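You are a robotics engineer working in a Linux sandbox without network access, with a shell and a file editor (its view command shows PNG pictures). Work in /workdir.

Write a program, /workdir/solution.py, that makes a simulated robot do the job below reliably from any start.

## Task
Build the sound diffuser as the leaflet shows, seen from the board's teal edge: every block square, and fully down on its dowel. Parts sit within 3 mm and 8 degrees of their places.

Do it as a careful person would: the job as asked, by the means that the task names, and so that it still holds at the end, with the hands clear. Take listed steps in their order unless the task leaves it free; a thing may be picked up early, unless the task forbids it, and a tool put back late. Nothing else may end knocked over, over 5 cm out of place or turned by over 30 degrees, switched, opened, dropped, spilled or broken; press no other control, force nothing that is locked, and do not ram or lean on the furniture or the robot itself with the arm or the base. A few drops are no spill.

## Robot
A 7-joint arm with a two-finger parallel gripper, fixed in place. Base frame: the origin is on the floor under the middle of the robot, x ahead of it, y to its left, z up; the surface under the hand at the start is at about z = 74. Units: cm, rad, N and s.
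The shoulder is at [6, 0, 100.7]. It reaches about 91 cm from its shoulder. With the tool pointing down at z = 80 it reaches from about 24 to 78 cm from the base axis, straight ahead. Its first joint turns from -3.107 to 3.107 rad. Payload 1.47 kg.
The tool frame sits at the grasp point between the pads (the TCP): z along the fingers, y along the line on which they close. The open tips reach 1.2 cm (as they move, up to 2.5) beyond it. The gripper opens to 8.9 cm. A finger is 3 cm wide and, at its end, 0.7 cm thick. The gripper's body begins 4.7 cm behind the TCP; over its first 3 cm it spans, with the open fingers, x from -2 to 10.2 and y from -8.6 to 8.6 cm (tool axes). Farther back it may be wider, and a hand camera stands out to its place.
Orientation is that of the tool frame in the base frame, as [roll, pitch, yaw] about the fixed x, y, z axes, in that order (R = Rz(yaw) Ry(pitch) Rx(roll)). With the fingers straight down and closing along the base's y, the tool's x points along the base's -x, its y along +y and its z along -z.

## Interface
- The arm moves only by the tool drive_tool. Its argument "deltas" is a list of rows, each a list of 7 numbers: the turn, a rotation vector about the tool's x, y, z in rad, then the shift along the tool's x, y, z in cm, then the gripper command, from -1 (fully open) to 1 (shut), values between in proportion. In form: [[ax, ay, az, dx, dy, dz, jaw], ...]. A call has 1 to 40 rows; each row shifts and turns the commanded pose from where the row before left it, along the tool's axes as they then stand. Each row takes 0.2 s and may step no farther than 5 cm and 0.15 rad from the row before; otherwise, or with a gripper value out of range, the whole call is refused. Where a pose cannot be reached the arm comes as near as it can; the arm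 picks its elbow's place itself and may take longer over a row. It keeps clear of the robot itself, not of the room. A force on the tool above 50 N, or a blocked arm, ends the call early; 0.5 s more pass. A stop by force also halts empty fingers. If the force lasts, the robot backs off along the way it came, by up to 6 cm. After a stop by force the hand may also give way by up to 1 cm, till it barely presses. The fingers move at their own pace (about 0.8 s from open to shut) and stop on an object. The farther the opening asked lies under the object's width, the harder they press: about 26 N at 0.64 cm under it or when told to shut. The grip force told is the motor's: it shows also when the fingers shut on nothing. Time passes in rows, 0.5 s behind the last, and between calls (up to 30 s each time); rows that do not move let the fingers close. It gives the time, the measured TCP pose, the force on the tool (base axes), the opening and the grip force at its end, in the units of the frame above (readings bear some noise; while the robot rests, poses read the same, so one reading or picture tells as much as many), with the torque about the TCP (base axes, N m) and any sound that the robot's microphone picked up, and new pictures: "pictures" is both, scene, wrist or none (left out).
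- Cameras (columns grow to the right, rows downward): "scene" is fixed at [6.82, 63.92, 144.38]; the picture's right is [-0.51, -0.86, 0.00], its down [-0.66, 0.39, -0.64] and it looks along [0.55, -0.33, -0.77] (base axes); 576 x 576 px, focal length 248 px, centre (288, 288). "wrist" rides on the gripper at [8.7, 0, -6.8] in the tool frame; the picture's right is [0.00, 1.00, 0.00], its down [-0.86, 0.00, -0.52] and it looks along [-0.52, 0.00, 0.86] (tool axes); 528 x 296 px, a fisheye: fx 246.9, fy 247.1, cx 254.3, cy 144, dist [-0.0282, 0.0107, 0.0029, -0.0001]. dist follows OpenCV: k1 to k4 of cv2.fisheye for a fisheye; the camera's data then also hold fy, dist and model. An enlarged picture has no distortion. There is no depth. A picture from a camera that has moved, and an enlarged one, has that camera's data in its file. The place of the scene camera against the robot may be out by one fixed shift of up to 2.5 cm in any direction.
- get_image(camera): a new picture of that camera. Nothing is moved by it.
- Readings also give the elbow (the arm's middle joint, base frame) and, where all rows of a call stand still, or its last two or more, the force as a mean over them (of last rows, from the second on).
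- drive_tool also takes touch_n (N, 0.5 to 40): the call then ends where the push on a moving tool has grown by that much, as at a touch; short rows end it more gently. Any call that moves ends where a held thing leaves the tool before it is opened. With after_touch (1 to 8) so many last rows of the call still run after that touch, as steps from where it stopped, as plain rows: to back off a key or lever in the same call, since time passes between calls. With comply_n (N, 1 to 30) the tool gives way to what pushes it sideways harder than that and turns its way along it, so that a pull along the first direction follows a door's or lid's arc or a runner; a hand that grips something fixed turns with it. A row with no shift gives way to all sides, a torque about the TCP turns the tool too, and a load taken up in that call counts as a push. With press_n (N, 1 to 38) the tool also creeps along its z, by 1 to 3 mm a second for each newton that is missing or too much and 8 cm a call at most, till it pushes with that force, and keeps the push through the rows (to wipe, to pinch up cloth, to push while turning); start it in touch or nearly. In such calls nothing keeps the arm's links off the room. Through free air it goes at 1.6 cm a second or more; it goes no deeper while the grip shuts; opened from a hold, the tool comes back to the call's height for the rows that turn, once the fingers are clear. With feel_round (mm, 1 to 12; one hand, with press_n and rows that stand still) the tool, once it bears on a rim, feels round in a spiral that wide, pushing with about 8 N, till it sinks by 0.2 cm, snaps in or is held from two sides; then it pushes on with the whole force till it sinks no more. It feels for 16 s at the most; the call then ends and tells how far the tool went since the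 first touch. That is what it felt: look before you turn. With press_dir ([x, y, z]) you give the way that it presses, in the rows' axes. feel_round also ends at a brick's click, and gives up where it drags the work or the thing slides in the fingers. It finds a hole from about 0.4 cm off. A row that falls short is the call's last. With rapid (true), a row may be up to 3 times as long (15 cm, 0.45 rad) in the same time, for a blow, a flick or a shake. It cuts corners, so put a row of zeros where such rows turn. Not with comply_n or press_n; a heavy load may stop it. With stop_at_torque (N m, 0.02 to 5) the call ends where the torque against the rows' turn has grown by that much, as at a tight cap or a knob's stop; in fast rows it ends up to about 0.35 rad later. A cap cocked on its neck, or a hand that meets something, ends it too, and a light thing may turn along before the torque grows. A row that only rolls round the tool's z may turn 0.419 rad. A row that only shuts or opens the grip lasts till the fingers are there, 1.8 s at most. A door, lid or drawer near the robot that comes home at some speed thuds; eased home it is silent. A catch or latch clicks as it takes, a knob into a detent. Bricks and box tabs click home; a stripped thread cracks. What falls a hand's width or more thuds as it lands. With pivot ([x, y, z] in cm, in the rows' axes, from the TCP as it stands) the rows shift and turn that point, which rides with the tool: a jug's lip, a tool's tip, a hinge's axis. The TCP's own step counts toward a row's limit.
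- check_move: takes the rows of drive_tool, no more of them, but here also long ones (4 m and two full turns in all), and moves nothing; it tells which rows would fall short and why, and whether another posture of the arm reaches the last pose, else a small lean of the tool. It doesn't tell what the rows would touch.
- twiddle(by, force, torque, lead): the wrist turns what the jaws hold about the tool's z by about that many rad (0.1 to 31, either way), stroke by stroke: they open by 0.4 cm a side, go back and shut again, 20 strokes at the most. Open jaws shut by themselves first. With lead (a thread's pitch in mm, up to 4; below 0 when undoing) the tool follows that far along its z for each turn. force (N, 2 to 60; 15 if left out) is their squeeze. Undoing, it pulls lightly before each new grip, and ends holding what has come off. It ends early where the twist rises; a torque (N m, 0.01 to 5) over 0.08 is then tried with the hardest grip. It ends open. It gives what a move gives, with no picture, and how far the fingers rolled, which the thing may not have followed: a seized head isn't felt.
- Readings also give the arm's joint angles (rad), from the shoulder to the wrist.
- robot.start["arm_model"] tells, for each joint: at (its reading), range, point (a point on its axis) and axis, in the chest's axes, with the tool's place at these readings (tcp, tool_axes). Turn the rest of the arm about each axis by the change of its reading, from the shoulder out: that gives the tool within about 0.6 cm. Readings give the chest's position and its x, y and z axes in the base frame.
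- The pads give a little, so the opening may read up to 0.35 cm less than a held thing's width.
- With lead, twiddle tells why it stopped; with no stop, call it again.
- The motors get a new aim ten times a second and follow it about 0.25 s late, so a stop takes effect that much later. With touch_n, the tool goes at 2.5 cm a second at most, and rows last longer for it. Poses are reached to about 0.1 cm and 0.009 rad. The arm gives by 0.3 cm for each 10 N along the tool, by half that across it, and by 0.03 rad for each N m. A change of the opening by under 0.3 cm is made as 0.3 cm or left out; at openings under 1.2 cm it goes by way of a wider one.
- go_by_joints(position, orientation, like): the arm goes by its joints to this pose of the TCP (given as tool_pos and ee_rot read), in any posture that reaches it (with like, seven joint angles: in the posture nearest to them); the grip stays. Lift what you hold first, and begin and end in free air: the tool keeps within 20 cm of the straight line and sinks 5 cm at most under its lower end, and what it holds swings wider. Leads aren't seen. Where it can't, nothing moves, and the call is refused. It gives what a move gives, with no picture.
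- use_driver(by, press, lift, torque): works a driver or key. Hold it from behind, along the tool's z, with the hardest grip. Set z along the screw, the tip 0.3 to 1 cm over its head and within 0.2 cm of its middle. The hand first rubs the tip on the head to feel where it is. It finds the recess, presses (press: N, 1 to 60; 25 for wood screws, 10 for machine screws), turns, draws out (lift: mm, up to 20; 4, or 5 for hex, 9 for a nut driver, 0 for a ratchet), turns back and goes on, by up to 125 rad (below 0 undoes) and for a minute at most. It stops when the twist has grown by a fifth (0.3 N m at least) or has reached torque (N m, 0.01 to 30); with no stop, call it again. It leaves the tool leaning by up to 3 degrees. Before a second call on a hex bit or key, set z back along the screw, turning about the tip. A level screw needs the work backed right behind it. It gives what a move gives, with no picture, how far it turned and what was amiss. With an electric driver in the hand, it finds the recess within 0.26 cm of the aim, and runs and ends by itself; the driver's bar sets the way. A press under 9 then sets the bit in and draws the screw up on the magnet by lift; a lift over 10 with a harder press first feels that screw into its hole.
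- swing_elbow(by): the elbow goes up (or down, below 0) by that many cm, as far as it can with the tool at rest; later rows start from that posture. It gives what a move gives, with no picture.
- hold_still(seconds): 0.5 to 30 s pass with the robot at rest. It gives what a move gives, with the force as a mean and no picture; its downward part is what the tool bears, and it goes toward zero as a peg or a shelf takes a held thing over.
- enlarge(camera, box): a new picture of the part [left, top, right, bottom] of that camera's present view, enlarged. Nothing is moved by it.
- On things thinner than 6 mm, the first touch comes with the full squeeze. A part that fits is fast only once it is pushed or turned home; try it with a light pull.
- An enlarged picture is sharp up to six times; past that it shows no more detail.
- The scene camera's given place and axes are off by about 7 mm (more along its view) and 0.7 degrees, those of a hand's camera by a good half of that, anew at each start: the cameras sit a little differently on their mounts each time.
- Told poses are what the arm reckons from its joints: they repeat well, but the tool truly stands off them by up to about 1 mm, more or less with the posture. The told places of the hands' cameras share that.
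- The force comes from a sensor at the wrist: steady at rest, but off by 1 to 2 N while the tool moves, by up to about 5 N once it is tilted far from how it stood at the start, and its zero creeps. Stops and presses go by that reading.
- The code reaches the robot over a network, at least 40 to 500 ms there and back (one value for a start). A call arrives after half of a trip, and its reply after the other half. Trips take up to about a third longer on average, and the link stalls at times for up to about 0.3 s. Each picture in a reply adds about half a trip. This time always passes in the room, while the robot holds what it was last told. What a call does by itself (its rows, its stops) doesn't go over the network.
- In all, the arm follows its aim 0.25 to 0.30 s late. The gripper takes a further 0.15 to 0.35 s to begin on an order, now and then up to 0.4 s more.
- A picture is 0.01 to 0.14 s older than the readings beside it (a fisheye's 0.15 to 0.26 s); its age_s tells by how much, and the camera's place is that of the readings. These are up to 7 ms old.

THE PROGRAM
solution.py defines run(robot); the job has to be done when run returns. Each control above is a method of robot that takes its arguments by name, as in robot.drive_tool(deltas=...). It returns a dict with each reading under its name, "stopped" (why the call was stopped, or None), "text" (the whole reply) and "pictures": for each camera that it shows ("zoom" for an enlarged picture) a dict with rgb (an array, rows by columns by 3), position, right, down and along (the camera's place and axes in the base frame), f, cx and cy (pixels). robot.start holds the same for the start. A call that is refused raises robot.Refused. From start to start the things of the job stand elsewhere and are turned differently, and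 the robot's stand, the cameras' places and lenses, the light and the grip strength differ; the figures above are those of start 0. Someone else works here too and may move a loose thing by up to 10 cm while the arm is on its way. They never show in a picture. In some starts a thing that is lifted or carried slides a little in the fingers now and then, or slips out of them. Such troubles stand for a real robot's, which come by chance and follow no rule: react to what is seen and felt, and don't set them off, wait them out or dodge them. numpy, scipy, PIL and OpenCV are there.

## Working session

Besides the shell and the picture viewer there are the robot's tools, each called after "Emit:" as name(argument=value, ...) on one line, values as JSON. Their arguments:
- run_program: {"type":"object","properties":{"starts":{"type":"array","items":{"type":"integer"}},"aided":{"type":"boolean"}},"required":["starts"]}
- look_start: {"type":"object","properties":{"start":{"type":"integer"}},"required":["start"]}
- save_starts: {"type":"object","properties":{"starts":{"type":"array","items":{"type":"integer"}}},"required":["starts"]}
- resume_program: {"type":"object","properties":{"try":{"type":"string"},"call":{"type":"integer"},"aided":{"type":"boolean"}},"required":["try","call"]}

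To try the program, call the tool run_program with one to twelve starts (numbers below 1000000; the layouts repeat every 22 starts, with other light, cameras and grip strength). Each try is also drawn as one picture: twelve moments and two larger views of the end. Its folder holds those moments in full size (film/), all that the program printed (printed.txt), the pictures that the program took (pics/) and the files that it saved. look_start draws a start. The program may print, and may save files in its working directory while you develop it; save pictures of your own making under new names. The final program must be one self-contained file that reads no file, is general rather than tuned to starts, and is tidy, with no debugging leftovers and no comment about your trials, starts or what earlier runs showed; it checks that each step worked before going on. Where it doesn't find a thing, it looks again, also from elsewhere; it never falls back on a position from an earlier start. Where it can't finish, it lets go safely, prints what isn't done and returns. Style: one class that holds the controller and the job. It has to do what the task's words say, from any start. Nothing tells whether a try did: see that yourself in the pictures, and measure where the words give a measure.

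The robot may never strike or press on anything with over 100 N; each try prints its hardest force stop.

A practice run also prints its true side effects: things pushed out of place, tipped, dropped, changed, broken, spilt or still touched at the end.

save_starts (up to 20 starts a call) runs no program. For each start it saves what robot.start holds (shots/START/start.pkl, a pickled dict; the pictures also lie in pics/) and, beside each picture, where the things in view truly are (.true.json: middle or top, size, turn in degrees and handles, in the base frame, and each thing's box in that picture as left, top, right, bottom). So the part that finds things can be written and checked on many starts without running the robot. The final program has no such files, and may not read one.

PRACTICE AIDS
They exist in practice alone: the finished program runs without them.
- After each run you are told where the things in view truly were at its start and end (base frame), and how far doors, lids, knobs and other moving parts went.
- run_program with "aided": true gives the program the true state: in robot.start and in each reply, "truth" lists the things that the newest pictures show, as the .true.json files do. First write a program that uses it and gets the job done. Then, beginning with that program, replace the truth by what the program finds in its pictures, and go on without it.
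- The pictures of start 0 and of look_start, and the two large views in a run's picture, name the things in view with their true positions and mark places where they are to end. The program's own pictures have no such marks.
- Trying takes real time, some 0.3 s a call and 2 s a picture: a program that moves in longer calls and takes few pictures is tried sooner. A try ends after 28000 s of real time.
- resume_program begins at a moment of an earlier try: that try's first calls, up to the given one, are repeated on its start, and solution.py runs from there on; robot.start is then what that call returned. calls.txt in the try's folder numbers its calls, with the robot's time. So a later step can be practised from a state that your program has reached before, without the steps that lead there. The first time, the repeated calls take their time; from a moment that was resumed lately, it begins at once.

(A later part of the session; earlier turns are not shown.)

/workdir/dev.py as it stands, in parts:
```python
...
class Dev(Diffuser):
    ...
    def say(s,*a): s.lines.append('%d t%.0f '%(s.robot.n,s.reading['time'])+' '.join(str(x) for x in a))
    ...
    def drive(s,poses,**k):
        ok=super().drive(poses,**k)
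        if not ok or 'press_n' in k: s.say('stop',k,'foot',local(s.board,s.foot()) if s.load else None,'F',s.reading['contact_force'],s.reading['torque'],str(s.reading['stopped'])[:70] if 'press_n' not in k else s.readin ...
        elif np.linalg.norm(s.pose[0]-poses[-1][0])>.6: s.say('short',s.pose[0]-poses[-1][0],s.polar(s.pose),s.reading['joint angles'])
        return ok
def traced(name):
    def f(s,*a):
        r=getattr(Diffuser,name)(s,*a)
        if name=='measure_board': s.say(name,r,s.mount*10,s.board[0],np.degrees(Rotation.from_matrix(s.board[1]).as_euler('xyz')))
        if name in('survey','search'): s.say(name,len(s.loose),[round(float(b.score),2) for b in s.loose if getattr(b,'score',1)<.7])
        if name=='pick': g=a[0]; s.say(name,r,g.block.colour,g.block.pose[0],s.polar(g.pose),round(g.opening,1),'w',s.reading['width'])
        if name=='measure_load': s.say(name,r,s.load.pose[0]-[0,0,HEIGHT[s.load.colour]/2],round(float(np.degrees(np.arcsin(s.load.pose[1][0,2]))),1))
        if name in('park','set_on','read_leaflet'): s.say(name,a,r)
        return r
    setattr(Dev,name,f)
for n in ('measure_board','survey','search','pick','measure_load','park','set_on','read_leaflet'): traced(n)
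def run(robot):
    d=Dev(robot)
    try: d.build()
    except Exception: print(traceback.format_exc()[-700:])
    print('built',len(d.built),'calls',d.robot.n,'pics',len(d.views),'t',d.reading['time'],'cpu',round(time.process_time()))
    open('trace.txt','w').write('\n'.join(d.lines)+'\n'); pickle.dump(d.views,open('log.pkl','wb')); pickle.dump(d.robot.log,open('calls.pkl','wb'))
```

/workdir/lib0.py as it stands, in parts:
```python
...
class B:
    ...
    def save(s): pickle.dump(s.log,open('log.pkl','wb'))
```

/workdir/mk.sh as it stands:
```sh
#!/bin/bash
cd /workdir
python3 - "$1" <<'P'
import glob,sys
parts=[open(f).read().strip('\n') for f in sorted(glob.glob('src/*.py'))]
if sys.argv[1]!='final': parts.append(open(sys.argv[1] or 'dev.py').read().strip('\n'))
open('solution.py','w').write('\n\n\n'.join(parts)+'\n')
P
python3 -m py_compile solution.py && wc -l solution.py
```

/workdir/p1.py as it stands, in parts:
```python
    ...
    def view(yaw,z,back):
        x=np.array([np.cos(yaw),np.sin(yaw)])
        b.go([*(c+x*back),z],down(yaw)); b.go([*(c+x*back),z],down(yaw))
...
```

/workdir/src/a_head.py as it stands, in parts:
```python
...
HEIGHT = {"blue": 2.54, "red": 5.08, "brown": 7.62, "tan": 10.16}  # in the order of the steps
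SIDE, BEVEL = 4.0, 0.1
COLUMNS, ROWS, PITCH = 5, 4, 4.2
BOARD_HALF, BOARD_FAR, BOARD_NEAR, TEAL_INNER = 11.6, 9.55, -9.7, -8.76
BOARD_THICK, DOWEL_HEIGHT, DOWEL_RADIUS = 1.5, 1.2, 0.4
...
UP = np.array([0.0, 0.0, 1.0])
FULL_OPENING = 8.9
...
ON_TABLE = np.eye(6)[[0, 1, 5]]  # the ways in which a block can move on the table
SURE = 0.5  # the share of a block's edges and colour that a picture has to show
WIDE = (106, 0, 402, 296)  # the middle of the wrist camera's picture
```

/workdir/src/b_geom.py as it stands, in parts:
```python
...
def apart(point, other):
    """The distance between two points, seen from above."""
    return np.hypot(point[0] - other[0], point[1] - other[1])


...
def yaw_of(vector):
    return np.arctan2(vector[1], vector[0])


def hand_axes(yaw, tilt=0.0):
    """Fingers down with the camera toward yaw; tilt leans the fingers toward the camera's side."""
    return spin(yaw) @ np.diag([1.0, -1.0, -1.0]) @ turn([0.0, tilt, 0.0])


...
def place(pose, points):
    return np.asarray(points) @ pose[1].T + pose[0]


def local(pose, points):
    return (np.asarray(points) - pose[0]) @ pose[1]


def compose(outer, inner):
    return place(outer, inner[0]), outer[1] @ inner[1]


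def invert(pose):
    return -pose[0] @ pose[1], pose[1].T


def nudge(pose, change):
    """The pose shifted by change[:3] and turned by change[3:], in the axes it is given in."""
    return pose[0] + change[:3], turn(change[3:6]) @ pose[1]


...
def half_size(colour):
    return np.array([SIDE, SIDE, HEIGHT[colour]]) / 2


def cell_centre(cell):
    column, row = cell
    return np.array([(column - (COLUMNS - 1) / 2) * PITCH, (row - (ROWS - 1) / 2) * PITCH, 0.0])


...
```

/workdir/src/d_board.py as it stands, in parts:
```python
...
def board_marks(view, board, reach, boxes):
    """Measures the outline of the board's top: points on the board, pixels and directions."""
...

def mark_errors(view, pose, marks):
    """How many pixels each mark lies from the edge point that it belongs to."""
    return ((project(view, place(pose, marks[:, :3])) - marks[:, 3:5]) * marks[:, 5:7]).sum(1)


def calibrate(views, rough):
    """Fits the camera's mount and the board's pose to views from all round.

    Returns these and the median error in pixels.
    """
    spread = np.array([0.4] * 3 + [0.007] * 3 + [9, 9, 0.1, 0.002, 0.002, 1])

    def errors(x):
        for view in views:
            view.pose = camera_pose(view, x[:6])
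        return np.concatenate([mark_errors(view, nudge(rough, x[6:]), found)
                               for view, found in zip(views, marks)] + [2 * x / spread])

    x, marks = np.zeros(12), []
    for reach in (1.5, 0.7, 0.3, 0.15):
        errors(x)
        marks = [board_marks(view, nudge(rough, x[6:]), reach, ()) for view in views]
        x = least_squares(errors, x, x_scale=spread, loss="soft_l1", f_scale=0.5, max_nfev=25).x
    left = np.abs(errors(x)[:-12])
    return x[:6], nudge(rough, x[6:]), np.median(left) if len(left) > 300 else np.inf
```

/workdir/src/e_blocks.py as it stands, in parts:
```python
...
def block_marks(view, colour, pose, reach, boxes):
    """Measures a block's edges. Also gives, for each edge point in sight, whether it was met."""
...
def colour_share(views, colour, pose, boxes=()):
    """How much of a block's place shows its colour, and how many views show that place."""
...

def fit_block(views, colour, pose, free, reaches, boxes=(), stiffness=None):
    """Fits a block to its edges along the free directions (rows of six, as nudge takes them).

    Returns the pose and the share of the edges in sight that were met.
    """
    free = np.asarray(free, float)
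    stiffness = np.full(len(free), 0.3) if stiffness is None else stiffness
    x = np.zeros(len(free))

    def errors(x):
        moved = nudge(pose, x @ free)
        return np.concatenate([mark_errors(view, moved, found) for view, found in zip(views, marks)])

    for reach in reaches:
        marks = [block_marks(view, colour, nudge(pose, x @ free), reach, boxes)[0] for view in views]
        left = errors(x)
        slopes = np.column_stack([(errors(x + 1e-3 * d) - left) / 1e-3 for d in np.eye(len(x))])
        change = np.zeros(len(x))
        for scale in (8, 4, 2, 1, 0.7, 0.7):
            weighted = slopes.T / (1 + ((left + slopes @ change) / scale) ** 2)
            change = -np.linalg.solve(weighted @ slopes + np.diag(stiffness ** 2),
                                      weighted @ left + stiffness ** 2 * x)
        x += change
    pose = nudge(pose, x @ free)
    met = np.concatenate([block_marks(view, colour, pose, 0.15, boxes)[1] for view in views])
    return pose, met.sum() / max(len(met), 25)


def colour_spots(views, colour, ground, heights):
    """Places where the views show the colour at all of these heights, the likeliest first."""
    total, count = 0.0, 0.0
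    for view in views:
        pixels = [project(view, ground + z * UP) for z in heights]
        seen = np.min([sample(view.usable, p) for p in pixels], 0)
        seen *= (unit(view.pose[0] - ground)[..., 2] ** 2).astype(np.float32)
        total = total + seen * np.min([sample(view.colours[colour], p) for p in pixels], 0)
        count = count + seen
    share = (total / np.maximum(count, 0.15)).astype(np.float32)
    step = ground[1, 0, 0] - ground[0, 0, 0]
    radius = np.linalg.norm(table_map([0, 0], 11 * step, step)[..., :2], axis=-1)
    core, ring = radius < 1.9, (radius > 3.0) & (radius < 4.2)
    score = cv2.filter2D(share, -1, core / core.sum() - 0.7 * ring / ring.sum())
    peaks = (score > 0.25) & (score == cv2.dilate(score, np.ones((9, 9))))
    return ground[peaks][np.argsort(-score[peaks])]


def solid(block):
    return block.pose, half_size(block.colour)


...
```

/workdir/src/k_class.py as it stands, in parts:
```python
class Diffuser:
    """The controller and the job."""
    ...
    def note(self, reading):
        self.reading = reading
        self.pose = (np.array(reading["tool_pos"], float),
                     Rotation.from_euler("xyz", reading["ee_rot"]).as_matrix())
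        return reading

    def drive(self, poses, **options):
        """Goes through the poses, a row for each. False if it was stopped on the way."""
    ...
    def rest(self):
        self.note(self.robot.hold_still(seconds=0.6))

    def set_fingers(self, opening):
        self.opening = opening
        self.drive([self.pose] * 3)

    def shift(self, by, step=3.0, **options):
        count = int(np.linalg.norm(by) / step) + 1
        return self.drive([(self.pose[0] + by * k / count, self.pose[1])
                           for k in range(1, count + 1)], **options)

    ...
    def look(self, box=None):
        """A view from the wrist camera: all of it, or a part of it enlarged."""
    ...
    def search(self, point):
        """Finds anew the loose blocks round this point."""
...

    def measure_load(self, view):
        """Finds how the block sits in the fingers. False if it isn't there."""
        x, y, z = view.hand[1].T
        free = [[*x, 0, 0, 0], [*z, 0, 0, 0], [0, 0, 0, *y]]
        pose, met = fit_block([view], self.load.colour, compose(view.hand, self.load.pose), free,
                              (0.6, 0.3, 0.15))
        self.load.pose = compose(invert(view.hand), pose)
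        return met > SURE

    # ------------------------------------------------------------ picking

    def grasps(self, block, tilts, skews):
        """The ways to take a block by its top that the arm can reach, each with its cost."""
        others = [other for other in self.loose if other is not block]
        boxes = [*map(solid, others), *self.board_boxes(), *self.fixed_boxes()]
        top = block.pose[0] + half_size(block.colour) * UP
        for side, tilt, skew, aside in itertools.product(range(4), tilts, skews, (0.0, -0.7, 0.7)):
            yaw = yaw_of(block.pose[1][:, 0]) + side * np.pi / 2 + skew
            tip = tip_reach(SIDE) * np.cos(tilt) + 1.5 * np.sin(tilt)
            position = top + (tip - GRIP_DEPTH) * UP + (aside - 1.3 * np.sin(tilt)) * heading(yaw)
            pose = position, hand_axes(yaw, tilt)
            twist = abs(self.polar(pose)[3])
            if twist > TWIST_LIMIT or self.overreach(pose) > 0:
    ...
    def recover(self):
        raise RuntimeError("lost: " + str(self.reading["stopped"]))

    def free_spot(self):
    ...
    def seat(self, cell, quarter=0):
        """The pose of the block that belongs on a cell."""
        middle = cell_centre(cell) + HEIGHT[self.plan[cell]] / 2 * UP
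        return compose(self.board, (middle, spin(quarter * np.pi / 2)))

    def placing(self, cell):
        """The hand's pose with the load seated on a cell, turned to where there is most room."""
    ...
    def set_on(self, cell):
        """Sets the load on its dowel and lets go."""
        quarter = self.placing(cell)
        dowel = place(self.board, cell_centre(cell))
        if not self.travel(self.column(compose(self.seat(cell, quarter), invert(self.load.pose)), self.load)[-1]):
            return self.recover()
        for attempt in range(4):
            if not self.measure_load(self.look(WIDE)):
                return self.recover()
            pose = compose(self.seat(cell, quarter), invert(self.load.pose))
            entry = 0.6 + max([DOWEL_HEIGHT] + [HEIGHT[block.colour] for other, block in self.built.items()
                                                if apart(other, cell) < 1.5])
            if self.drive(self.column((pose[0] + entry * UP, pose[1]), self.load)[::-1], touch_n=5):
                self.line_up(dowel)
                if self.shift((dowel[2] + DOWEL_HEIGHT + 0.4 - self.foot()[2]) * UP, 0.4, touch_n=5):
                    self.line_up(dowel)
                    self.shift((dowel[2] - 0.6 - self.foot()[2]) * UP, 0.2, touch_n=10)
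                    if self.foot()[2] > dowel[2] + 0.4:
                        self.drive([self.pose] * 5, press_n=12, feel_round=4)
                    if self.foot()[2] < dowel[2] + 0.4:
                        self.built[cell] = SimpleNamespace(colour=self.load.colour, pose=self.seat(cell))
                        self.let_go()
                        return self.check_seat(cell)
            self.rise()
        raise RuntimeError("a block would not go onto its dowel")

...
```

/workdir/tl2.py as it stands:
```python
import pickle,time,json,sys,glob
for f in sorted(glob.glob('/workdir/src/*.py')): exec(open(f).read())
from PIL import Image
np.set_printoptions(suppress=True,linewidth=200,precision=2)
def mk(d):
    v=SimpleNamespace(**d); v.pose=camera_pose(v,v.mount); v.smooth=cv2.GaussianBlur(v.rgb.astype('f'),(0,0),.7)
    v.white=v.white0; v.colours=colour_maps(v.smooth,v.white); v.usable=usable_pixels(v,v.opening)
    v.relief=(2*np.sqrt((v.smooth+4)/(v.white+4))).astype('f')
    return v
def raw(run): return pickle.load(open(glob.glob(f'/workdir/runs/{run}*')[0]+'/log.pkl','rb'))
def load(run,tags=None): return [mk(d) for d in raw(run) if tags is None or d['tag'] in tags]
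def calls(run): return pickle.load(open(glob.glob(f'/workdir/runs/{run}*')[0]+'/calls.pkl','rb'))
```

```bash
cd /workdir && python3 - <<'E'
s=open('src/a_head.py').read()
s=s.replace('5, 4, 4.2','5, 4, 4.15').replace('11.6, 9.55, -9.7, -8.76','11.6, 9.58, -9.67, -8.73')
open('src/a_head.py','w').write(s)

s=open('src/e_blocks.py').read()
a=s.index('def fit_block'); b=s.index('def colour_spots')
s=s[:a]+'''def fit_block(views, colour, pose, free, reaches, boxes=()):
    """Fits a block to its edges. Returns the pose and the share of the edges in sight that were met."""
    pose = fit_pose(views, pose, free, reaches,
                    lambda view, pose, reach: block_marks(view, colour, pose, reach, boxes)[0])
    met = np.concatenate([block_marks(view, colour, pose, 0.15, boxes)[1] for view in views])
    return pose, met.sum() / max(len(met), 25)


def fit_board(view, board, built, boxes):
    """Fits the board to its outline and to the blocks on it."""
    def measure(view, pose, reach):
        blocks = [(block, compose(pose, compose(invert(board), block.pose))) for block in built]
        marks = [board_marks(view, pose, reach, boxes + [solid(block) for block in built])]
        for block, moved in blocks:
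            others = boxes + [solid(other) for other in built if other is not block]
            found = block_marks(view, block.colour, moved, min(reach, 0.15), others)[0]
            found[:, :3] = local(pose, place(moved, found[:, :3]))
            marks.append(found[::3])
        return np.vstack(marks)

    return fit_pose([view], board, ON_TABLE, (0.4, 0.2, 0.15), measure, stiffness=np.array([15, 15, 300]))


'''+s[b:]
open('src/e_blocks.py','w').write(s)

s=open('src/d_board.py').read()
a=s.index('def mark_errors'); b=s.index('def calibrate')
me=s[a:b]; s=s[:a]+s[b:]
open('src/d_board.py','w').write(s)
s=open('src/c_pics.py').read().rstrip('\n')+'\n\n\n'+me+'''def fit_pose(views, pose, free, reaches, measure, stiffness=0.3):
    """Moves a thing along the free directions (rows of six, as nudge takes them) onto its edges.

    measure(view, pose, reach) gives the marks; stiffness is in pixels for each cm or rad.
    """
    x = np.zeros(len(free))
    prior = np.eye(len(free)) * stiffness ** 2

    def errors(x):
        moved = nudge(pose, x @ free)
        return np.concatenate([mark_errors(view, moved, found) for view, found in zip(views, marks)])

    for reach in reaches:
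        marks = [measure(view, nudge(pose, x @ free), reach) for view in views]
        left = errors(x)
        slopes = np.column_stack([(errors(x + 1e-3 * d) - left) / 1e-3 for d in np.eye(len(x))])
        change = np.zeros(len(x))
        for scale in (8, 4, 2, 1, 0.7, 0.7):
            weighted = slopes.T / (1 + ((left + slopes @ change) / scale) ** 2)
            change = -np.linalg.solve(weighted @ slopes + prior, weighted @ left + prior @ x)
        x += change
    return nudge(pose, x @ free)
'''
open('src/c_pics.py','w').write(s)

s=open('src/k_class.py').read()
a=s.index('    def measure_load'); b=s.index('    # ------------------------------------------------------------ picking')
s=s[:a]+'''    def measure_load(self, view):
        """Finds how the block sits in the fingers. False if it isn't there."""
        x, y, z = view.hand[1].T
        colour, before = self.load.colour, compose(view.hand, self.load.pose)
        pose, met = fit_block([view], colour, before, np.array([[*x, 0, 0, 0], [*z, 0, 0, 0], [0, 0, 0, *y]]),
                              (0.6, 0.3, 0.15))
        swing = (pose[1] - before[1]) @ (HEIGHT[colour] * UP)
        if np.linalg.norm(swing) < 0.2:  # too little to tell: keep the foot's place, and the old axes
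            pose = pose[0] - swing / 2, before[1]
        self.load.pose = compose(invert(view.hand), pose)
        return met > SURE

    def follow_board(self, view):
        """Corrects the board's pose, as it has some play in its brackets."""
        boxes = [solid(block) for block in self.loose]
        if self.load:
            boxes.append((compose(view.hand, self.load.pose), half_size(self.load.colour) + 0.3))
        self.board = fit_board(view, self.board, list(self.built.values()), boxes)
        for cell, block in self.built.items():
            block.pose = self.seat(cell)

'''+s[b:]
s=s.replace('''            if not self.measure_load(self.look(WIDE)):
                return self.recover()
''','''            view = self.look(WIDE)
            if not self.measure_load(view):
                return self.recover()
            self.follow_board(view)
            dowel = place(self.board, cell_centre(cell))
''').replace('''        quarter = self.placing(cell)
        dowel = place(self.board, cell_centre(cell))
''','''        quarter = self.placing(cell)
''').replace('feel_round=4','feel_round=3')
s=s.replace('''        raise RuntimeError("lost: " + str(self.reading["stopped"]))
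''','''        text, where = self.reading["text"][-300:], self.pose[0]
        self.look(WIDE)
        self.load = None
        self.set_fingers(FULL_OPENING)
        self.search(where)
        raise RuntimeError("lost: " + text)
''')
s=s.replace('''        self.look(WIDE)
        return True

    # ------------------------------------------------------------ the job''','''        view, block = self.look(WIDE), self.built[cell]
        self.follow_board(view)
        boxes = [solid(other) for other in [*self.loose, *self.built.values()] if other is not block]
        pose, met = fit_block([view], block.colour, block.pose, np.eye(6)[[0, 1, 2, 5]], (0.6, 0.3, 0.15), boxes)
        offset, axes = compose(invert(block.pose), pose)
        return np.r_[offset * 10, np.degrees(yaw_of(axes[:, 0])), met]

    # ------------------------------------------------------------ the job''')
open('src/k_class.py','w').write(s)
s=open('dev.py').read()
s=s.replace("""str(s.reading['stopped'])[:70] if 'press_n' not in k else s.reading['text'][:200])""","""str(s.reading['stopped'])[:90].replace('the force on the tool changed by as much as was asked','touch')[:60] if 'press_n' not in k else s.reading['text'].split('\\n')[-1][:100])""")
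s=s.replace("        r=getattr(Diffuser,name)(s,*a)\n","        b0=s.board; r=getattr(Diffuser,name)(s,*a)\n        if name=='follow_board': s.say(name,local(b0,s.board[0])[:2]*10,round(float(np.degrees(yaw_of((b0[1].T@s.board[1])[:,0]))),2))\n").replace("'read_leaflet'): traced","'read_leaflet','follow_board'): traced")
s=s.replace("'cpu',round(time.process_time()))","'feel',sum('press_n' in l for l in d.lines),'searches',sum(' search ' in l for l in d.lines))")
open('dev.py','w').write(s)
E
./mk.sh; python3 - <<'E'
from tl2 import *
V=load('009',('set_on','check_seat')); B=V[0].board; B0=B
for v in V:
    d=Diffuser.__new__(Diffuser); d.board=B; d.loose=v.loose; d.load=v.load; d.built=v.built; d.plan=v.plan
    for c,b in d.built.items(): b.pose=d.seat(c)
    d.follow_board(v); B=d.board; print(v.tag[0],np.round(local(B0,B[0])[:2]*10,1),'%.2f'%np.degrees(yaw_of((B0[1].T@B[1])[:,0])),end=' ')
E
```

```text
1126 solution.py
s [-0.2 -0.6] -0.06 c [ 0.1 -0.4] 0.00 s [ 0.1 -0.2] 0.05 c [ 0.6 -1.4] -0.02 s [ 0.8 -1.2] -0.01 c [ 1.1 -0.6] -0.03 s [ 0.9 -0.9] -0.04 c [ 0.5 -0.5] -0.12 s [ 0.4 -0.8] -0.08 c [0.4 0.2] -0.02 s [0.3 0.7] -0.08 c [0.7 0.5] -0.03 s [0.6 0.7] 0.01 c [0.3 0.7] -0.03 s [0.3 0.5] -0.04 c [ 0.1 -0.2] -0.07 s [-0.1 -0. ] -0.06 c [ 0.5 -0.2] -0.07 s [ 0.3 -0.5] -0.06 c [ 0.  -0.4] -0.05 s [-0.  -0.2] -0.09 c [ 0.1 -0.1] 0.01 s [0. 0.] 0.01 c [0.1 0.1] -0.05 s [0.  0.3] 0.01 c [0.1 0.2] 0.07 s [-0.2 -0.1] -0.01 c [ 0.8 -1.2] -0.02 s [ 1.2 -1.4] -0.02 c [ 0.9 -1.3] 0.06 s [ 0.8 -1.1] -0.01 c [ 0.5 -1.2] -0.04 s [ 0.9 -1.3] -0.02 c [ 0.9 -1.4] -0.04 
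```

Emit:
run_program(starts=[0,6,14,19])

```text
start 0: the program ran to its end; ended at 408 s after 215 calls; force stops 0; side effects: none; picture: runs/010_start0/film.png
truly, at the start (base frame, cm): medium diffuser block middle [27.5, 48.9, 77.8], turned 46.0 degrees; short diffuser block middle [24.5, 78.5, 75.3], turned -23.0 degrees; tall diffuser block middle [26.6, 70.9, 79.1], turned 45.0 degrees; low diffuser block middle [63.3, 1.2, 76.5], turned -136.0 degrees; medium diffuser block middle [40.7, 63.0, 77.8], turned -89.0 degrees; low diffuser block middle [71.1, 28.9, 76.5], turned 151.0 degrees; tall diffuser block middle [73.2, 8.9, 79.1], turned 167.0 degrees; medium diffuser block middle [52.9, 20.9, 77.8], turned 22.0 degrees; short diffuser block middle [64.2, 44.4, 75.3], turned 122.0 degrees; medium diffuser block middle [25.5, 62.2, 77.8], turned 130.0 degrees; low diffuser block middle [44.6, 19.4, 76.5], turned -67.0 degrees; short diffuser block middle [34.8, 31.8, 75.3], turned 145.0 degrees; tall diffuser block middle [60.9, 30.1, 79.1], turned 29.0 degrees; tall diffuser block middle [24.8, 38.0, 79.1], turned 132.0 degrees; low diffuser block middle [54.2, 54.8, 76.5], turned -131.0 degrees; short diffuser block middle [16.9, 57.3, 75.3], turned 167.0 degrees
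truly, at the end (base frame, cm): medium diffuser block middle [27.5, 48.9, 77.8], turned 46.0 degrees; short diffuser block middle [41.5, 36.0, 76.8], turned -46.0 degrees; tall diffuser block middle [15.4, 59.5, 79.1], turned 115.0 degrees; low diffuser block middle [63.3, 1.2, 76.5], turned -136.0 degrees; medium diffuser block middle [40.7, 63.0, 77.8], turned -89.0 degrees; low diffuser block middle [71.1, 28.9, 76.5], turned 151.0 degrees; tall diffuser block middle [73.2, 8.9, 79.1], turned 167.0 degrees; medium diffuser block middle [52.9, 20.9, 77.8], turned 22.0 degrees; short diffuser block middle [47.4, 36.0, 76.8], turned 135.0 degrees; medium diffuser block middle [25.5, 62.2, 77.8], turned 130.0 degrees; low diffuser block middle [39.2, 21.4, 76.5], turned -54.0 degrees; short diffuser block middle [47.4, 47.7, 76.8], turned 135.0 degrees; tall diffuser block middle [60.9, 30.1, 79.1], turned 29.0 degrees; tall diffuser block middle [24.8, 38.0, 79.1], turned 132.0 degrees; low diffuser block middle [54.2, 54.8, 76.5], turned -131.0 degrees; short diffuser block middle [53.2, 36.0, 76.8], turned -134.0 degrees
self.pick(grasp):
       ~~~~~~~~~^^^^^^^
  File "solution.py", line 1111, in f
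    b0=s.board; r=getattr(Diffuser,name)(s,*a)
                  ~~~~~~~~~~~~~~~~~~~~~~^^^^^^
  File "solution.py", line 925, in pick
    return self.rise() or self.recover()
                          ~~~~~~~~~~~~^^
  File "solution.py", line 936, in recover
    raise RuntimeError("lost: " + text)
RuntimeError: lost: 3, 0.07]
elbow: [10.22, 2.01, 130.1]
joints allow a turn about the tool's z of: [2.967, -3.142]
chest position: [0.0, 0.01, 100.69]
chest axes: [[1.0, 0.0, -0.0001], [0.0, 1.0, -0.0001], [0.0001, 0.0001, 1.0]]
stopped in row 5: the held thing left the tool; the commanded pose is now the measured one

built 4 calls 215 pics 44 t 407.7 feel 3 searches 2

start 6: the program ran to its end; ended at 897 s after 506 calls; force stops 0; side effects: none; picture: runs/010_start6/film.png
truly, at the start (base frame, cm): medium diffuser block middle [18.6, 40.7, 77.8], turned 66.0 degrees; short diffuser block middle [39.1, 57.4, 75.3], turned -130.0 degrees; tall diffuser block middle [53.1, 48.7, 79.1], turned 68.0 degrees; low diffuser block middle [64.8, -6.7, 76.5], turned -121.0 degrees; medium diffuser block middle [35.2, 49.4, 77.8], turned -26.0 degrees; low diffuser block middle [81.4, -1.8, 76.5], turned -152.0 degrees; tall diffuser block middle [49.4, 11.9, 79.1], turned 73.0 degrees; medium diffuser block middle [63.2, 8.8, 77.8], turned 130.0 degrees; short diffuser block middle [88.3, 10.5, 75.3], turned 114.0 degrees; medium diffuser block middle [40.0, 67.4, 77.8], turned 72.0 degrees; low diffuser block middle [89.9, 1.6, 76.5], turned 157.0 degrees; short diffuser block middle [30.7, 32.2, 75.3], turned 52.0 degrees; tall diffuser block middle [40.7, 19.3, 79.1], turned 173.0 degrees; tall diffuser block middle [12.8, 49.3, 79.1], turned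 170.0 degrees; low diffuser block middle [45.6, 45.4, 76.5], turned 88.0 degrees; short diffuser block middle [28.6, 43.3, 75.3], turned 65.0 degrees
truly, at the end (base frame, cm): medium diffuser block middle [66.8, 28.3, 79.3], turned 45.0 degrees; short diffuser block middle [57.9, 37.1, 76.8], turned -135.0 degrees; tall diffuser block middle [55.0, 34.1, 80.6], turned 45.0 degrees; low diffuser block middle [63.8, 31.2, 78.0], turned -45.0 degrees; medium diffuser block middle [55.0, 40.0, 79.3], turned -46.0 degrees; low diffuser block middle [49.1, 28.3, 78.0], turned -135.0 degrees; tall diffuser block middle [60.9, 22.4, 80.6], turned 135.0 degrees; medium diffuser block middle [60.9, 28.3, 79.3], turned 135.0 degrees; short diffuser block middle [52.1, 25.3, 76.8], turned -135.0 degrees; medium diffuser block middle [52.1, 31.2, 79.3], turned 45.0 degrees; low diffuser block middle [58.0, 19.5, 78.0], turned -135.0 degrees; short diffuser block middle [63.8, 25.3, 76.8], turned -45.0 degrees; tall diffuser block middle [46.2, 31.2, 80.6], turned -135.0 degrees; tall diffuser block middle [60.9, 34.1, 80.6], turned 135.0 degrees; low diffuser block middle [55.0, 28.3, 78.0], turned -44.0 degrees; short diffuser block middle [58.0, 25.3, 76.8], turned 44.0 degrees
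built 17 calls 506 pics 79 t 896.7 feel 4 searches 1

start 14: the program ran to its end; ended at 1078 s after 497 calls; force stops 0; side effects: none; picture: runs/010_start14/film.png
truly, at the start (base frame, cm): medium diffuser block middle [35.1, 79.1, 77.8], turned 130.0 degrees; short diffuser block middle [11.8, 58.2, 75.3], turned 66.0 degrees; tall diffuser block middle [40.6, 57.2, 79.1], turned -130.0 degrees; low diffuser block middle [50.7, 18.5, 76.5], turned 20.0 degrees; medium diffuser block middle [24.1, 48.0, 77.8], turned -140.0 degrees; low diffuser block middle [43.5, 26.0, 76.5], turned -41.0 degrees; tall diffuser block middle [73.6, 21.7, 79.1], turned -35.0 degrees; medium diffuser block middle [74.9, 29.7, 77.8], turned -150.0 degrees; short diffuser block middle [67.5, 35.2, 75.3], turned 168.0 degrees; medium diffuser block middle [35.0, 32.0, 77.8], turned -170.0 degrees; low diffuser block middle [71.0, 3.5, 76.5], turned 83.0 degrees; short diffuser block middle [42.4, 74.1, 75.3], turned 29.0 degrees; tall diffuser block middle [59.1, 20.3, 79.1], turned 11.0 degrees; tall diffuser block middle [27.7, 66.1, 79.1], turned -8.0 degrees; low diffuser block middle [19.7, 69.4, 76.5], turned 98.0 degrees; short diffuser block middle [31.8, 56.3, 75.3], turned 54.0 degrees
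truly, at the end (base frame, cm): medium diffuser block middle [45.1, 45.2, 79.3], turned 133.0 degrees; short diffuser block middle [51.0, 51.1, 76.8], turned 44.0 degrees; tall diffuser block middle [39.2, 45.2, 80.6], turned 135.0 degrees; low diffuser block middle [42.2, 42.3, 78.0], turned 45.0 degrees; medium diffuser block middle [48.0, 54.1, 79.3], turned -45.0 degrees; low diffuser block middle [45.1, 51.1, 78.0], turned 135.0 degrees; tall diffuser block middle [53.9, 36.5, 80.6], turned -45.0 degrees; medium diffuser block middle [53.9, 42.3, 79.3], turned -136.0 degrees; short diffuser block middle [56.9, 39.4, 76.8], turned 45.0 degrees; medium diffuser block middle [59.8, 42.4, 79.3], turned -135.0 degrees; low diffuser block middle [56.8, 45.3, 78.0], turned 135.0 degrees; short diffuser block middle [45.1, 39.4, 76.8], turned 45.0 degrees; tall diffuser block middle [53.9, 48.2, 80.6], turned 45.0 degrees; tall diffuser block middle [48.0, 48.2, 80.6], turned -45.0 degrees; low diffuser block middle [48.1, 42.3, 78.0], turned -46.0 degrees; short diffuser block middle [51.0, 39.4, 76.8], turned 45.0 degrees
built 17 calls 497 pics 74 t 1077.4 feel 7 searches 0

start 19: the program ran to its end; ended at 279 s after 171 calls; force stops 0; side effects: none; picture: runs/010_start19/film.png
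truly, at the start (base frame, cm): medium diffuser block middle [21.6, 73.4, 77.8], turned -145.0 degrees; short diffuser block middle [10.0, 62.6, 75.3], turned -110.0 degrees; tall diffuser block middle [24.5, 59.5, 79.1], turned -34.0 degrees; low diffuser block middle [55.3, 14.6, 76.5], turned -116.0 degrees; medium diffuser block middle [23.8, 36.5, 77.8], turned -59.0 degrees; low diffuser block middle [65.8, 33.0, 76.5], turned 101.0 degrees; tall diffuser block middle [65.5, 16.3, 79.1], turned 127.0 degrees; medium diffuser block middle [74.7, 8.9, 77.8], turned -30.0 degrees; short diffuser block middle [57.8, 23.8, 75.3], turned 170.0 degrees; medium diffuser block middle [17.1, 42.6, 77.8], turned -103.0 degrees; low diffuser block middle [60.9, 45.3, 76.5], turned 171.0 degrees; short diffuser block middle [28.0, 49.3, 75.3], turned 98.0 degrees; tall diffuser block middle [76.6, 21.6, 79.1], turned 109.0 degrees; tall diffuser block middle [32.3, 64.6, 79.1], turned -78.0 degrees; low diffuser block middle [25.8, 81.1, 76.5], turned -98.0 degrees; short diffuser block middle [41.7, 22.8, 75.3], turned 167.0 degrees
truly, at the end (base frame, cm): medium diffuser block middle [21.6, 73.4, 77.8], turned -145.0 degrees; short diffuser block middle [47.5, 47.6, 76.8], turned -136.0 degrees; tall diffuser block middle [24.5, 59.5, 79.1], turned -34.0 degrees; low diffuser block middle [55.3, 14.6, 76.5], turned -116.0 degrees; medium diffuser block middle [23.8, 36.5, 77.8], turned -59.0 degrees; low diffuser block middle [52.0, 59.1, 76.0], turned -18.0 degrees; tall diffuser block middle [65.5, 16.3, 79.1], turned 127.0 degrees; medium diffuser block middle [74.7, 8.9, 77.8], turned -30.0 degrees; short diffuser block middle [53.3, 35.9, 76.8], turned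 135.0 degrees; medium diffuser block middle [17.1, 42.6, 77.8], turned -103.0 degrees; low diffuser block middle [60.9, 45.3, 76.5], turned 171.0 degrees; short diffuser block middle [47.4, 35.8, 76.8], turned -135.0 degrees; tall diffuser block middle [76.6, 21.6, 79.1], turned 109.0 degrees; tall diffuser block middle [32.3, 64.6, 79.1], turned -78.0 degrees; low diffuser block middle [25.8, 81.1, 76.5], turned -98.0 degrees; short diffuser block middle [41.6, 35.8, 76.8], turned 135.0 degrees
py", line 1073, in build
    self.set_on(cell)
    ~~~~~~~~~~~^^^^^^
  File "solution.py", line 1111, in f
    b0=s.board; r=getattr(Diffuser,name)(s,*a)
                  ~~~~~~~~~~~~~~~~~~~~~~^^^^^^
  File "solution.py", line 1030, in set_on
    return self.recover()
           ~~~~~~~~~~~~^^
  File "solution.py", line 936, in recover
    raise RuntimeError("lost: " + text)
RuntimeError: lost: ]
elbow: [23.2, 11.91, 121.9]
joints allow a turn about the tool's z of: [3.316, -3.316]
chest position: [-0.01, -0.0, 100.69]
chest axes: [[1.0, 0.0001, 0.0], [-0.0001, 1.0, 0.0], [0.0, 0.0, 1.0]]
heard: thud
stopped in row 5: the held thing left the tool; the commanded pose is now the measured one

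built 4 calls 171 pics 37 t 278.6 feel 2 searches 1
```

```bash
cd /workdir && cat > tr.sh <<'E'
#!/bin/bash
# unusual lines of a trace
python3 - "$@" <<'P'
import sys,glob,re
for run in sys.argv[1:]:
  for d in sorted(glob.glob(f'/workdir/runs/{run}*')):
    print('==',d.split('/')[-1])
    for l in open(d+'/trace.txt'):
        w=l.split()
        if len(w)<3: continue
        nums=[float(x) for x in re.findall(r'-?\d+\.\d*(?:e-?\d+)?',l)]
        if w[2]=='pick' and w[3]=='True' and 3.9<nums[-1]<4.1: continue
        if w[2]=='measure_load' and w[3]=='True' and abs(nums[0])<.9 and abs(nums[2]-.37)<.22 and abs(nums[3])<2: continue
        if w[2]=='follow_board' and max(abs(nums[0]),abs(nums[1]))<1.6: continue
        if w[2]=='stop' and "'touch_n': 10" in l and 'touch' in l[40:] and (abs(nums[2])<.2 or .8<nums[2]<1.2): continue
        if w[2]=='stop' and 'press_n' in l and abs(nums[2])<.15: continue
        if w[2]=='stop' and "'touch_n': 5" in l and 'None' not in l and abs(nums[2]+1.5)<.2: continue
        if w[2]=='set_on' and len(nums)==5 and max(map(abs,nums[:2]))<1.6 and abs(nums[2])<2.2 and abs(nums[3])<2.5 and nums[4]>.75: continue
        if w[2] in('read_leaflet','park','measure_board'): continue
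        print(re.sub(r'\s+',' ',l)[:170])
P
E
chmod +x tr.sh; ./tr.sh 010; tail -n 4 runs/010_start0/trace.txt runs/010_start19/trace.txt | cut -c1-200
```

```text
== 010_start0
61 t81 survey 17 [] 
66 t97 stop {'touch_n': 5} foot None F [0.4, -0.2, 1.2] [0.02, 0.04, -0.01] stopped in row 7: touch; the commanded pos 
76 t108 search 17 [] 
76 t108 pick False blue [16.76 57.29 75.27] [58.32 1.38 76.93 -0.01 0. ] 6.2 w 6.19 
86 t128 measure_load True [-0.02 0. 0.78] -0.1 
92 t156 stop {'press_n': 12, 'feel_round': 3} foot [-4.02 6.05 -0.17] F [-3.0, 9.0, 7.2] [-0.05, 0.07, -0.07] chest axes: [[1.0, 0.0, 0.0002], [0.0, 1.0, -0.0001], [-0.00
94 t160 short [ 0.35 -0.72 -0.74] [62.63 0.84 89.42 -0.07 -0.01] [0.78, 0.604, 0.087, 1.414, -0.058, 1.134, 0.108] 
114 t215 short [-0.19 -0.12 -0.63] [59.05 0.65 89.53 1.7 0.01] [0.403, 0.506, 0.309, 1.585, -0.157, 1.101, -1.604] 
202 t394 stop {} foot [ 13.93 -15.64 7.81] F [0.0, 0.2, 0.3] [-0.02, -0.01, -0.01] stopped in row 5: the held thing left the tool; the commande 
215 t408 search 13 [] 
== 010_start14
61 t97 survey 17 [] 
81 t160 stop {'press_n': 12, 'feel_round': 3} foot [-4.18 6.24 -0.2 ] F [1.6, -0.3, 6.6] [0.01, 0.12, 0.01] chest axes: [[1.0, 0.0, 0.0002], [0.0, 1.0, 0.0001], [-0.0002,
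83 t165 short [-0.28 0.04 -0.77] [67.9 0.85 89.39 -0.07 -0. ] [0.66, 0.869, 0.367, 1.012, -0.291, 1.309, 0.194] 
117 t244 short [-0.73 0.09 -0.86] [63.58 0.67 89.3 0.12 -0.01] [0.435, 0.667, 0.337, 1.349, -0.227, 1.171, 0.007] 
141 t306 stop {'press_n': 12, 'feel_round': 3} foot [ 4.16 -1.89 -0.15] F [1.0, -3.0, 7.7] [-0.08, -0.17, -0.08] chest axes: [[1.0, 0.0, 0.0001], [0.0, 1.0, 0.0002], [-0.
240 t540 short [-0.01 -0.21 -0.57] [59.25 0.79 89.59 -0.01 0. ] [0.803, 0.473, -0.017, 1.613, -0.002, 1.056, 0.009] 
242 t541 follow_board [ 0.56 -1.92] 0.12 
320 t701 short [ 0.03 -0.02 0.65] [68.3 0.67 83.46 0.12 -0.01] [0.637, 0.911, 0.056, 1.065, -0.052, 1.175, -0.096] 
322 t705 short [-0.03 -0.08 -0.67] [68.23 0.67 89.49 0.12 -0.01] [0.637, 0.871, 0.059, 0.962, -0.052, 1.321, -0.098] 
356 t792 short [-0.15 -0.31 -0.69] [63.44 0.72 89.47 0.06 0.01] [0.597, 0.63, 0.169, 1.379, -0.103, 1.136, -0.002] 
388 t880 short [-0.19 0.09 -0.67] [59.67 0.86 89.49 -0.1 0. ] [0.677, 0.497, 0.225, 1.593, -0.117, 1.063, 0.169] 
414 t925 short [-0.02 0.04 0.77] [67.82 0.79 86.1 -0.01 -0. ] [0.682, 0.864, 0.188, 1.086, -0.157, 1.21, 0.08] 
416 t929 short [-0.09 -0.08 -0.73] [67.7 0.79 89.43 -0.01 -0. ] [0.684, 0.834, 0.192, 1.038, -0.152, 1.283, 0.075] 
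== 010_start19
61 t77 survey 17 [] 
77 t130 stop {'press_n': 12, 'feel_round': 3} foot [-4.04 6.12 -0.27] F [-5.2, 4.5, 8.8] [0.07, -0.18, 0.09] chest axes: [[1.0, 0.0, 0.0002], [0.0, 1.0, 0.0], [-0.0002, 0
79 t134 short [ 0.32 -0.52 -0.72] [62.81 0.84 89.44 -0.08 -0.01] [0.677, 0.62, 0.229, 1.4, -0.14, 1.143, 0.162] 
158 t266 stop {} foot [ 4.33 6.25 11.76] F [0.7, 0.0, 0.2] [-0.01, 0.1, -0.01] stopped in row 5: the held thing left the tool; the commande 
171 t279 search 12 [] 
== 010_start6
61 t75 survey 17 [] 
78 t103 search 17 [] 
78 t103 pick False blue [30.73 32.19 75.27] [40.61 0.92 76.93 -0.02 0. ] 6.2 w 6.24 
136 t228 short [ 0.06 -0.14 -0.59] [57.8 0.45 89.57 0.33 -0.01] [0.227, 0.443, 0.269, 1.676, -0.133, 1.047, -0.248] 
138 t230 follow_board [-0.76 -1.69] -0.06 
329 t611 short [ 0.17 -0.23 -0.56] [63.42 0.68 89.6 0.08 -0.01] [-1.911, -0.81, 2.292, 1.325, 0.606, 1.281, -0.394] 
428 t782 short [-0.02 0. 0.65] [64.68 0.56 85.96 0.23 -0.01] [-2.011, -0.944, 2.204, 1.285, 0.747, 1.276, -0.595] 
==> runs/010_start0/trace.txt <==
195 t381 follow_board [0.06 0.62] -0.02
195 t381 set_on ((2, 0),) [ 0.07  0.12  0.1  -0.72  1.  ]
202 t394 stop {} foot [ 13.93 -15.64   7.81] F [0.0, 0.2, 0.3] [-0.02, -0.01, -0.01] stopped in row 5: the held thing left the tool; the commande
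215 t408 search 13 []

==> runs/010_start19/trace.txt <==
150 t251 set_on ((2, 0),) [ 0.12 -0.12 -0.24 -0.06  1.  ]
157 t264 pick True red [65.8  33.02 76.54] [68.32  0.5  79.47 -0.32  0.  ] 6.2 w 4.0
158 t266 stop {} foot [ 4.33  6.25 11.76] F [0.7, 0.0, 0.2] [-0.01, 0.1, -0.01] stopped in row 5: the held thing left the tool; the commande
171 t279 search 12 []
```

```bash
cd /workdir
python3 - <<'E'
from tl2 import *
ims=[]
for run in ('010_start0','010_start6'):
    R=raw(run); P=[d for d in R if d['tag']=='pick'][:2]; print(run,[d['n'] for d in P])
    ims+=[cv2.resize(d['rgb'],(396,396)) for d in P]
    for c in calls(run)[61:70]: print(c['n'],c['call'],c['by'][1:3],c.get('time'),c.get('tool_pos'),c.get('width'),c.get('stopped'))
R=raw('010_start19')
Image.fromarray(np.vstack([np.hstack(ims),np.hstack([d['rgb'] for d in R[-3:]])])).save('tmp/l.png')
sc=[]
for run in ('009','010_start6','010_start14','010_start19'):
  for v in load(run,('pick',)):
    b=min(v.loose,key=lambda b:apart(b.pose[0],v.hand[0])); bx=[solid(o) for o in v.loose if o is not b]+[solid(o) for o in v.built.values()]
    p,met=fit_block([v],b.colour,b.pose,ON_TABLE,(.6,.3,.15),bx); sc.append((met,colour_share([v],b.colour,p,bx)[0],np.linalg.norm(p[0]-b.pose[0])))
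print(np.sort(np.array(sc),0).T[:,[0,1,2,3,4,5,-3,-2,-1]])
E
```

```text
010_start0 [64, 79]
62 drive_tool ['drive', 'travel'] 88.7 [16.74, 57.26, 89.92] 6.19 None
63 hold_still ['look', 'look'] 89.9 [16.69, 57.23, 89.9] 6.19 None
64 enlarge ['look', 'look_from'] None None None None
65 drive_tool ['drive', 'travel'] 91.0 [16.7, 57.23, 90.15] 6.19 None
66 drive_tool ['drive', 'pick'] 96.8 [16.86, 57.41, 78.64] 6.19 stopped in row 7: the force on the tool changed by as much as was asked; the commanded pose now lies on the row's line, as far along as the tool got
67 drive_tool ['drive', 'rise'] 98.7 [16.87, 57.33, 90.02] 6.19 None
68 drive_tool ['drive', 'travel'] 100.5 [27.52, 49.79, 106.0] 6.19 None
69 hold_still ['look', 'look'] 101.8 [27.51, 49.84, 106.04] 6.19 None
70 get_image ['look', 'look_from'] None None None None
010_start6 [64, 81]
62 drive_tool ['drive', 'travel'] 80.8 [30.81, 32.21, 89.99] 6.2 None
63 hold_still ['look', 'look'] 81.9 [30.82, 32.21, 89.99] 6.2 None
64 enlarge ['look', 'look_from'] None None None None
65 drive_tool ['drive', 'travel'] 82.8 [30.73, 32.23, 90.22] 6.2 None
66 drive_tool ['drive', 'pick'] 88.8 [30.71, 32.21, 76.87] 6.2 None
67 drive_tool ['drive', 'set_fingers'] 91.0 [30.71, 32.21, 76.87] 0.0 None
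68 drive_tool ['drive', 'set_fingers'] 93.0 [30.7, 32.21, 76.87] 6.24 None
69 drive_tool ['drive', 'rise'] 95.0 [30.76, 32.21, 90.22] 6.24 None
70 drive_tool ['drive', 'travel'] 96.8 [37.36, 21.45, 105.96] 6.24 None
[[0.88 0.94 0.95 0.96 0.97 0.97 1.   1.   1.  ]
 [0.62 0.77 0.77 0.8  0.8  0.81 1.   1.   1.  ]
 [0.01 0.02 0.03 0.03 0.03 0.03 0.16 0.16 0.2 ]]
```

View /workdir/tmp/l.png

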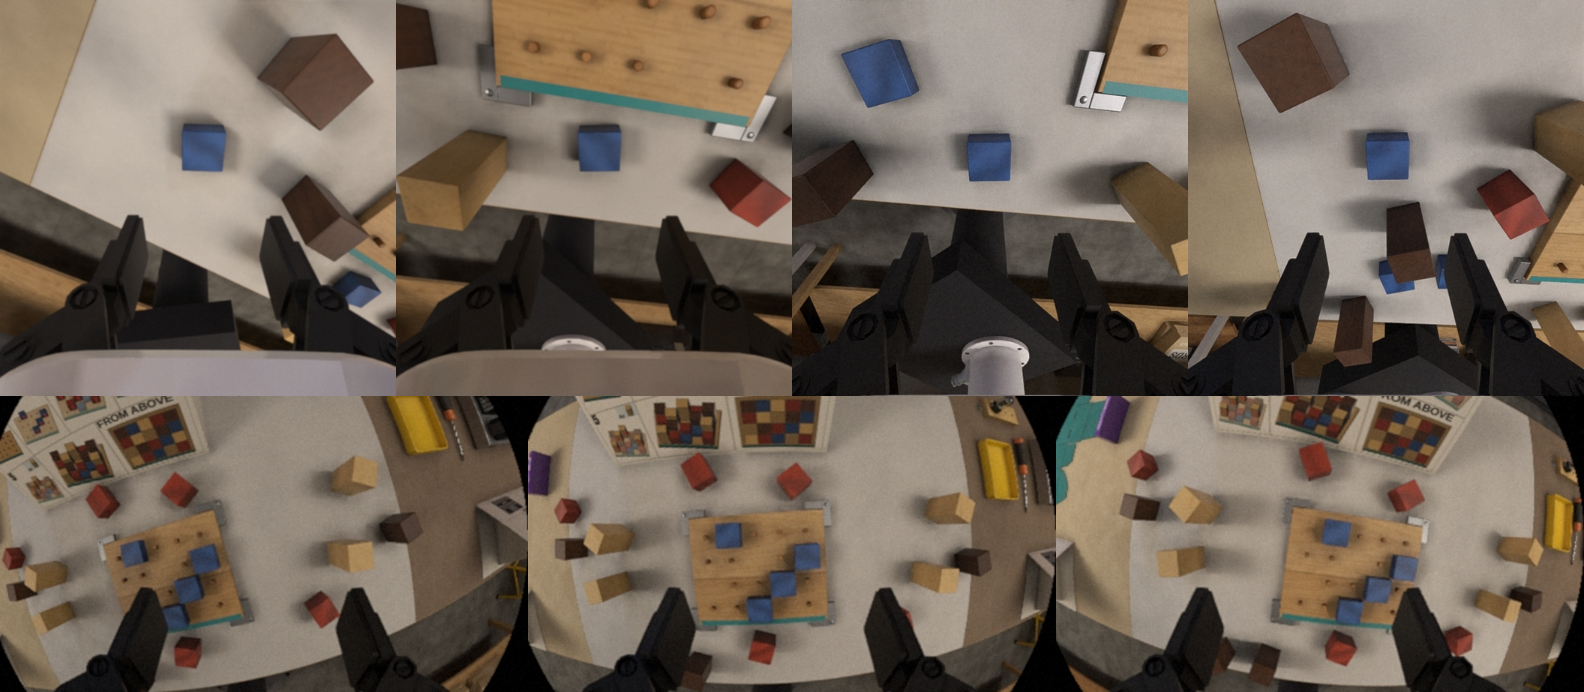

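```bash
cd /workdir && sed -n 73,78p runs/009_start3/calls.txt | cut -c1-150; cat > x1.py <<'E'
np.set_printoptions(suppress=True,linewidth=200,precision=2)
def run(robot):
    d=Diffuser.__new__(Diffuser); d.robot=robot; d.note(robot.start); d.opening=0.
    seat=np.array([62.28,5.11,78.37]); R0=hand_axes(0.)
    def st(): return '%s r%s F%s'%((d.pose[0]-seat)*10,np.round(Rotation.from_matrix(d.pose[1]@R0.T).as_rotvec()*1e3),np.array(d.reading['contact_force']))
    for name,opt in (('press',dict(press_n=12)),('comply2',dict(press_n=12,comply_n=2)),('comply4',dict(press_n=18,comply_n=4))):
        for off in ([.17,0],[0,-.25],[-.25,.25]):
            d.shift((seat[2]+1.7-d.pose[0][2])*UP,1)
            for _ in range(2): d.rest(); d.drive([(seat+[*off,1.7],R0)])
            d.rest(); d.shift(-2.2*UP,.2,touch_n=10); a=st(); t=d.reading['time']
            d.drive([d.pose]*5,**opt); print(name,off,a.split(' r')[0],'->',st(),'%.1fs'%(d.reading['time']-t),d.reading['stopped'])
    print(d.reading['text'][-200:])
E
./mk.sh x1.py
```

```text
73 122.9 s hold_still
74 124.0 s drive_tool
75 125.3 s hold_still
76 127.5 s drive_tool
77 134.4 s drive_tool
78 136.7 s drive_tool
1092 solution.py
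```

Emit:
resume_program(try="009_start3", call=75)

```text
start 3: the program ran to its end; ended at 233 s after 72 calls; force stops 0; side effects: df short1 is still touched; picture: runs/011_start3/film.png
truly, at the start (base frame, cm): medium diffuser block middle [54.1, 19.6, 77.8], turned -81.0 degrees; short diffuser block middle [71.8, 22.0, 75.3], turned -34.0 degrees; tall diffuser block middle [70.8, 32.9, 79.1], turned 56.0 degrees; low diffuser block middle [40.5, -5.3, 76.5], turned -174.0 degrees; medium diffuser block middle [45.9, 41.8, 77.8], turned 148.0 degrees; low diffuser block middle [38.5, -12.1, 76.5], turned 171.0 degrees; tall diffuser block middle [68.7, -22.5, 79.1], turned -49.0 degrees; medium diffuser block middle [37.3, -44.5, 77.8], turned 73.0 degrees; short diffuser block middle [49.3, -29.1, 75.3], turned 139.0 degrees; medium diffuser block middle [43.7, 29.3, 77.8], turned 90.0 degrees; low diffuser block middle [51.0, -37.0, 76.5], turned 132.0 degrees; short diffuser block middle [69.9, 5.5, 75.3], turned 9.0 degrees; tall diffuser block middle [71.2, -3.5, 79.1], turned 4.0 degrees; tall diffuser block middle [42.3, 21.6, 79.1], turned 152.0 degrees; low diffuser block middle [59.4, 25.6, 76.5], turned 2.0 degrees; short diffuser block middle [60.2, 35.2, 75.3], turned 58.0 degrees
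truly, at the end (base frame, cm): medium diffuser block middle [54.1, 19.6, 77.8], turned -81.0 degrees; short diffuser block middle [71.8, 22.0, 75.3], turned -34.0 degrees; tall diffuser block middle [70.8, 32.9, 79.1], turned 56.0 degrees; low diffuser block middle [40.5, -5.3, 76.5], turned -174.0 degrees; medium diffuser block middle [45.9, 41.8, 77.8], turned 148.0 degrees; low diffuser block middle [38.5, -12.1, 76.5], turned 171.0 degrees; tall diffuser block middle [68.7, -22.5, 79.1], turned -49.0 degrees; medium diffuser block middle [37.3, -44.5, 77.8], turned 73.0 degrees; short diffuser block middle [62.2, 5.3, 76.9], turned 180.0 degrees; medium diffuser block middle [43.7, 29.3, 77.8], turned 90.0 degrees; low diffuser block middle [51.0, -37.0, 76.5], turned 132.0 degrees; short diffuser block middle [69.9, 5.5, 75.3], turned 9.0 degrees; tall diffuser block middle [71.2, -3.5, 79.1], turned 4.0 degrees; tall diffuser block middle [42.3, 21.6, 79.1], turned 152.0 degrees; low diffuser block middle [59.4, 25.6, 76.5], turned 2.0 degrees; short diffuser block middle [60.2, 35.2, 75.3], turned 58.0 degrees
press [0.17, 0] [ 2.  -0.1 11.5] -> [ 2.2  0.1 11.5] r[ 1. -4.  0.] F[-6.2 -0.2 10.8] 1.9s None
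press [0, -0.25] [ 0.7 -2.4 12.6] -> [ 1.3 -2.3 12.4] r[-2.  0.  0.] F[-3.4 -0.4 10.9] 1.8s None
press [-0.25, 0.25] [-1.5  1.2  0.4] -> [-1.1  1.2  0.1] r[ 1. -9. -2.] F[-0.6 -2.9  8.9] 1.9s None
comply2 [0.17, 0] [ 2.7 -0.2 12. ] -> [ 3.  -0.2 12. ] r[ 2. -7.  2.] F[-1.3 -0.1  9.8] 1.9s None
comply2 [0, -0.25] [ 0.4 -3.  12. ] -> [ 1.2 -2.8 11.8] r[ 8. -9.  2.] F[-0.6  0.1  9.7] 1.9s None
comply2 [-0.25, 0.25] [-1.1  1.4 -0.1] -> [-1.   1.4 -0.4] r[-4. -7. -9.] F[-1.  -1.6 10.6] 1.8s None
comply4 [0.17, 0] [ 2.8 -0.4 11.7] -> [ 4.8  0.  10.6] r[ 4. -5.  3.] F[-3.7 -0.1 16.1] 1.9s None
comply4 [0, -0.25] [ 1.1 -2.4 10.4] -> [ 2.9 -2.6 10.2] r[ 6. -5. -5.] F[-4.  -0.7 17.7] 1.8s None
comply4 [-0.25, 0.25] [-0.9  1.2  1.3] -> [-0.6  1.2 -0.5] r[  4. -11.  -2.] F[-3.4 -0.7 15.3] 1.9s None
0.044]
elbow: [25.4, 5.09, 122.73]
joints allow a turn about the tool's z of: [3.491, -3.665]
chest position: [-0.05, 0.0, 100.7]
chest axes: [[1.0, 0.0, 0.0004], [0.0, 1.0, 0.0], [-0.0004, 0.0, 1.0]]
```

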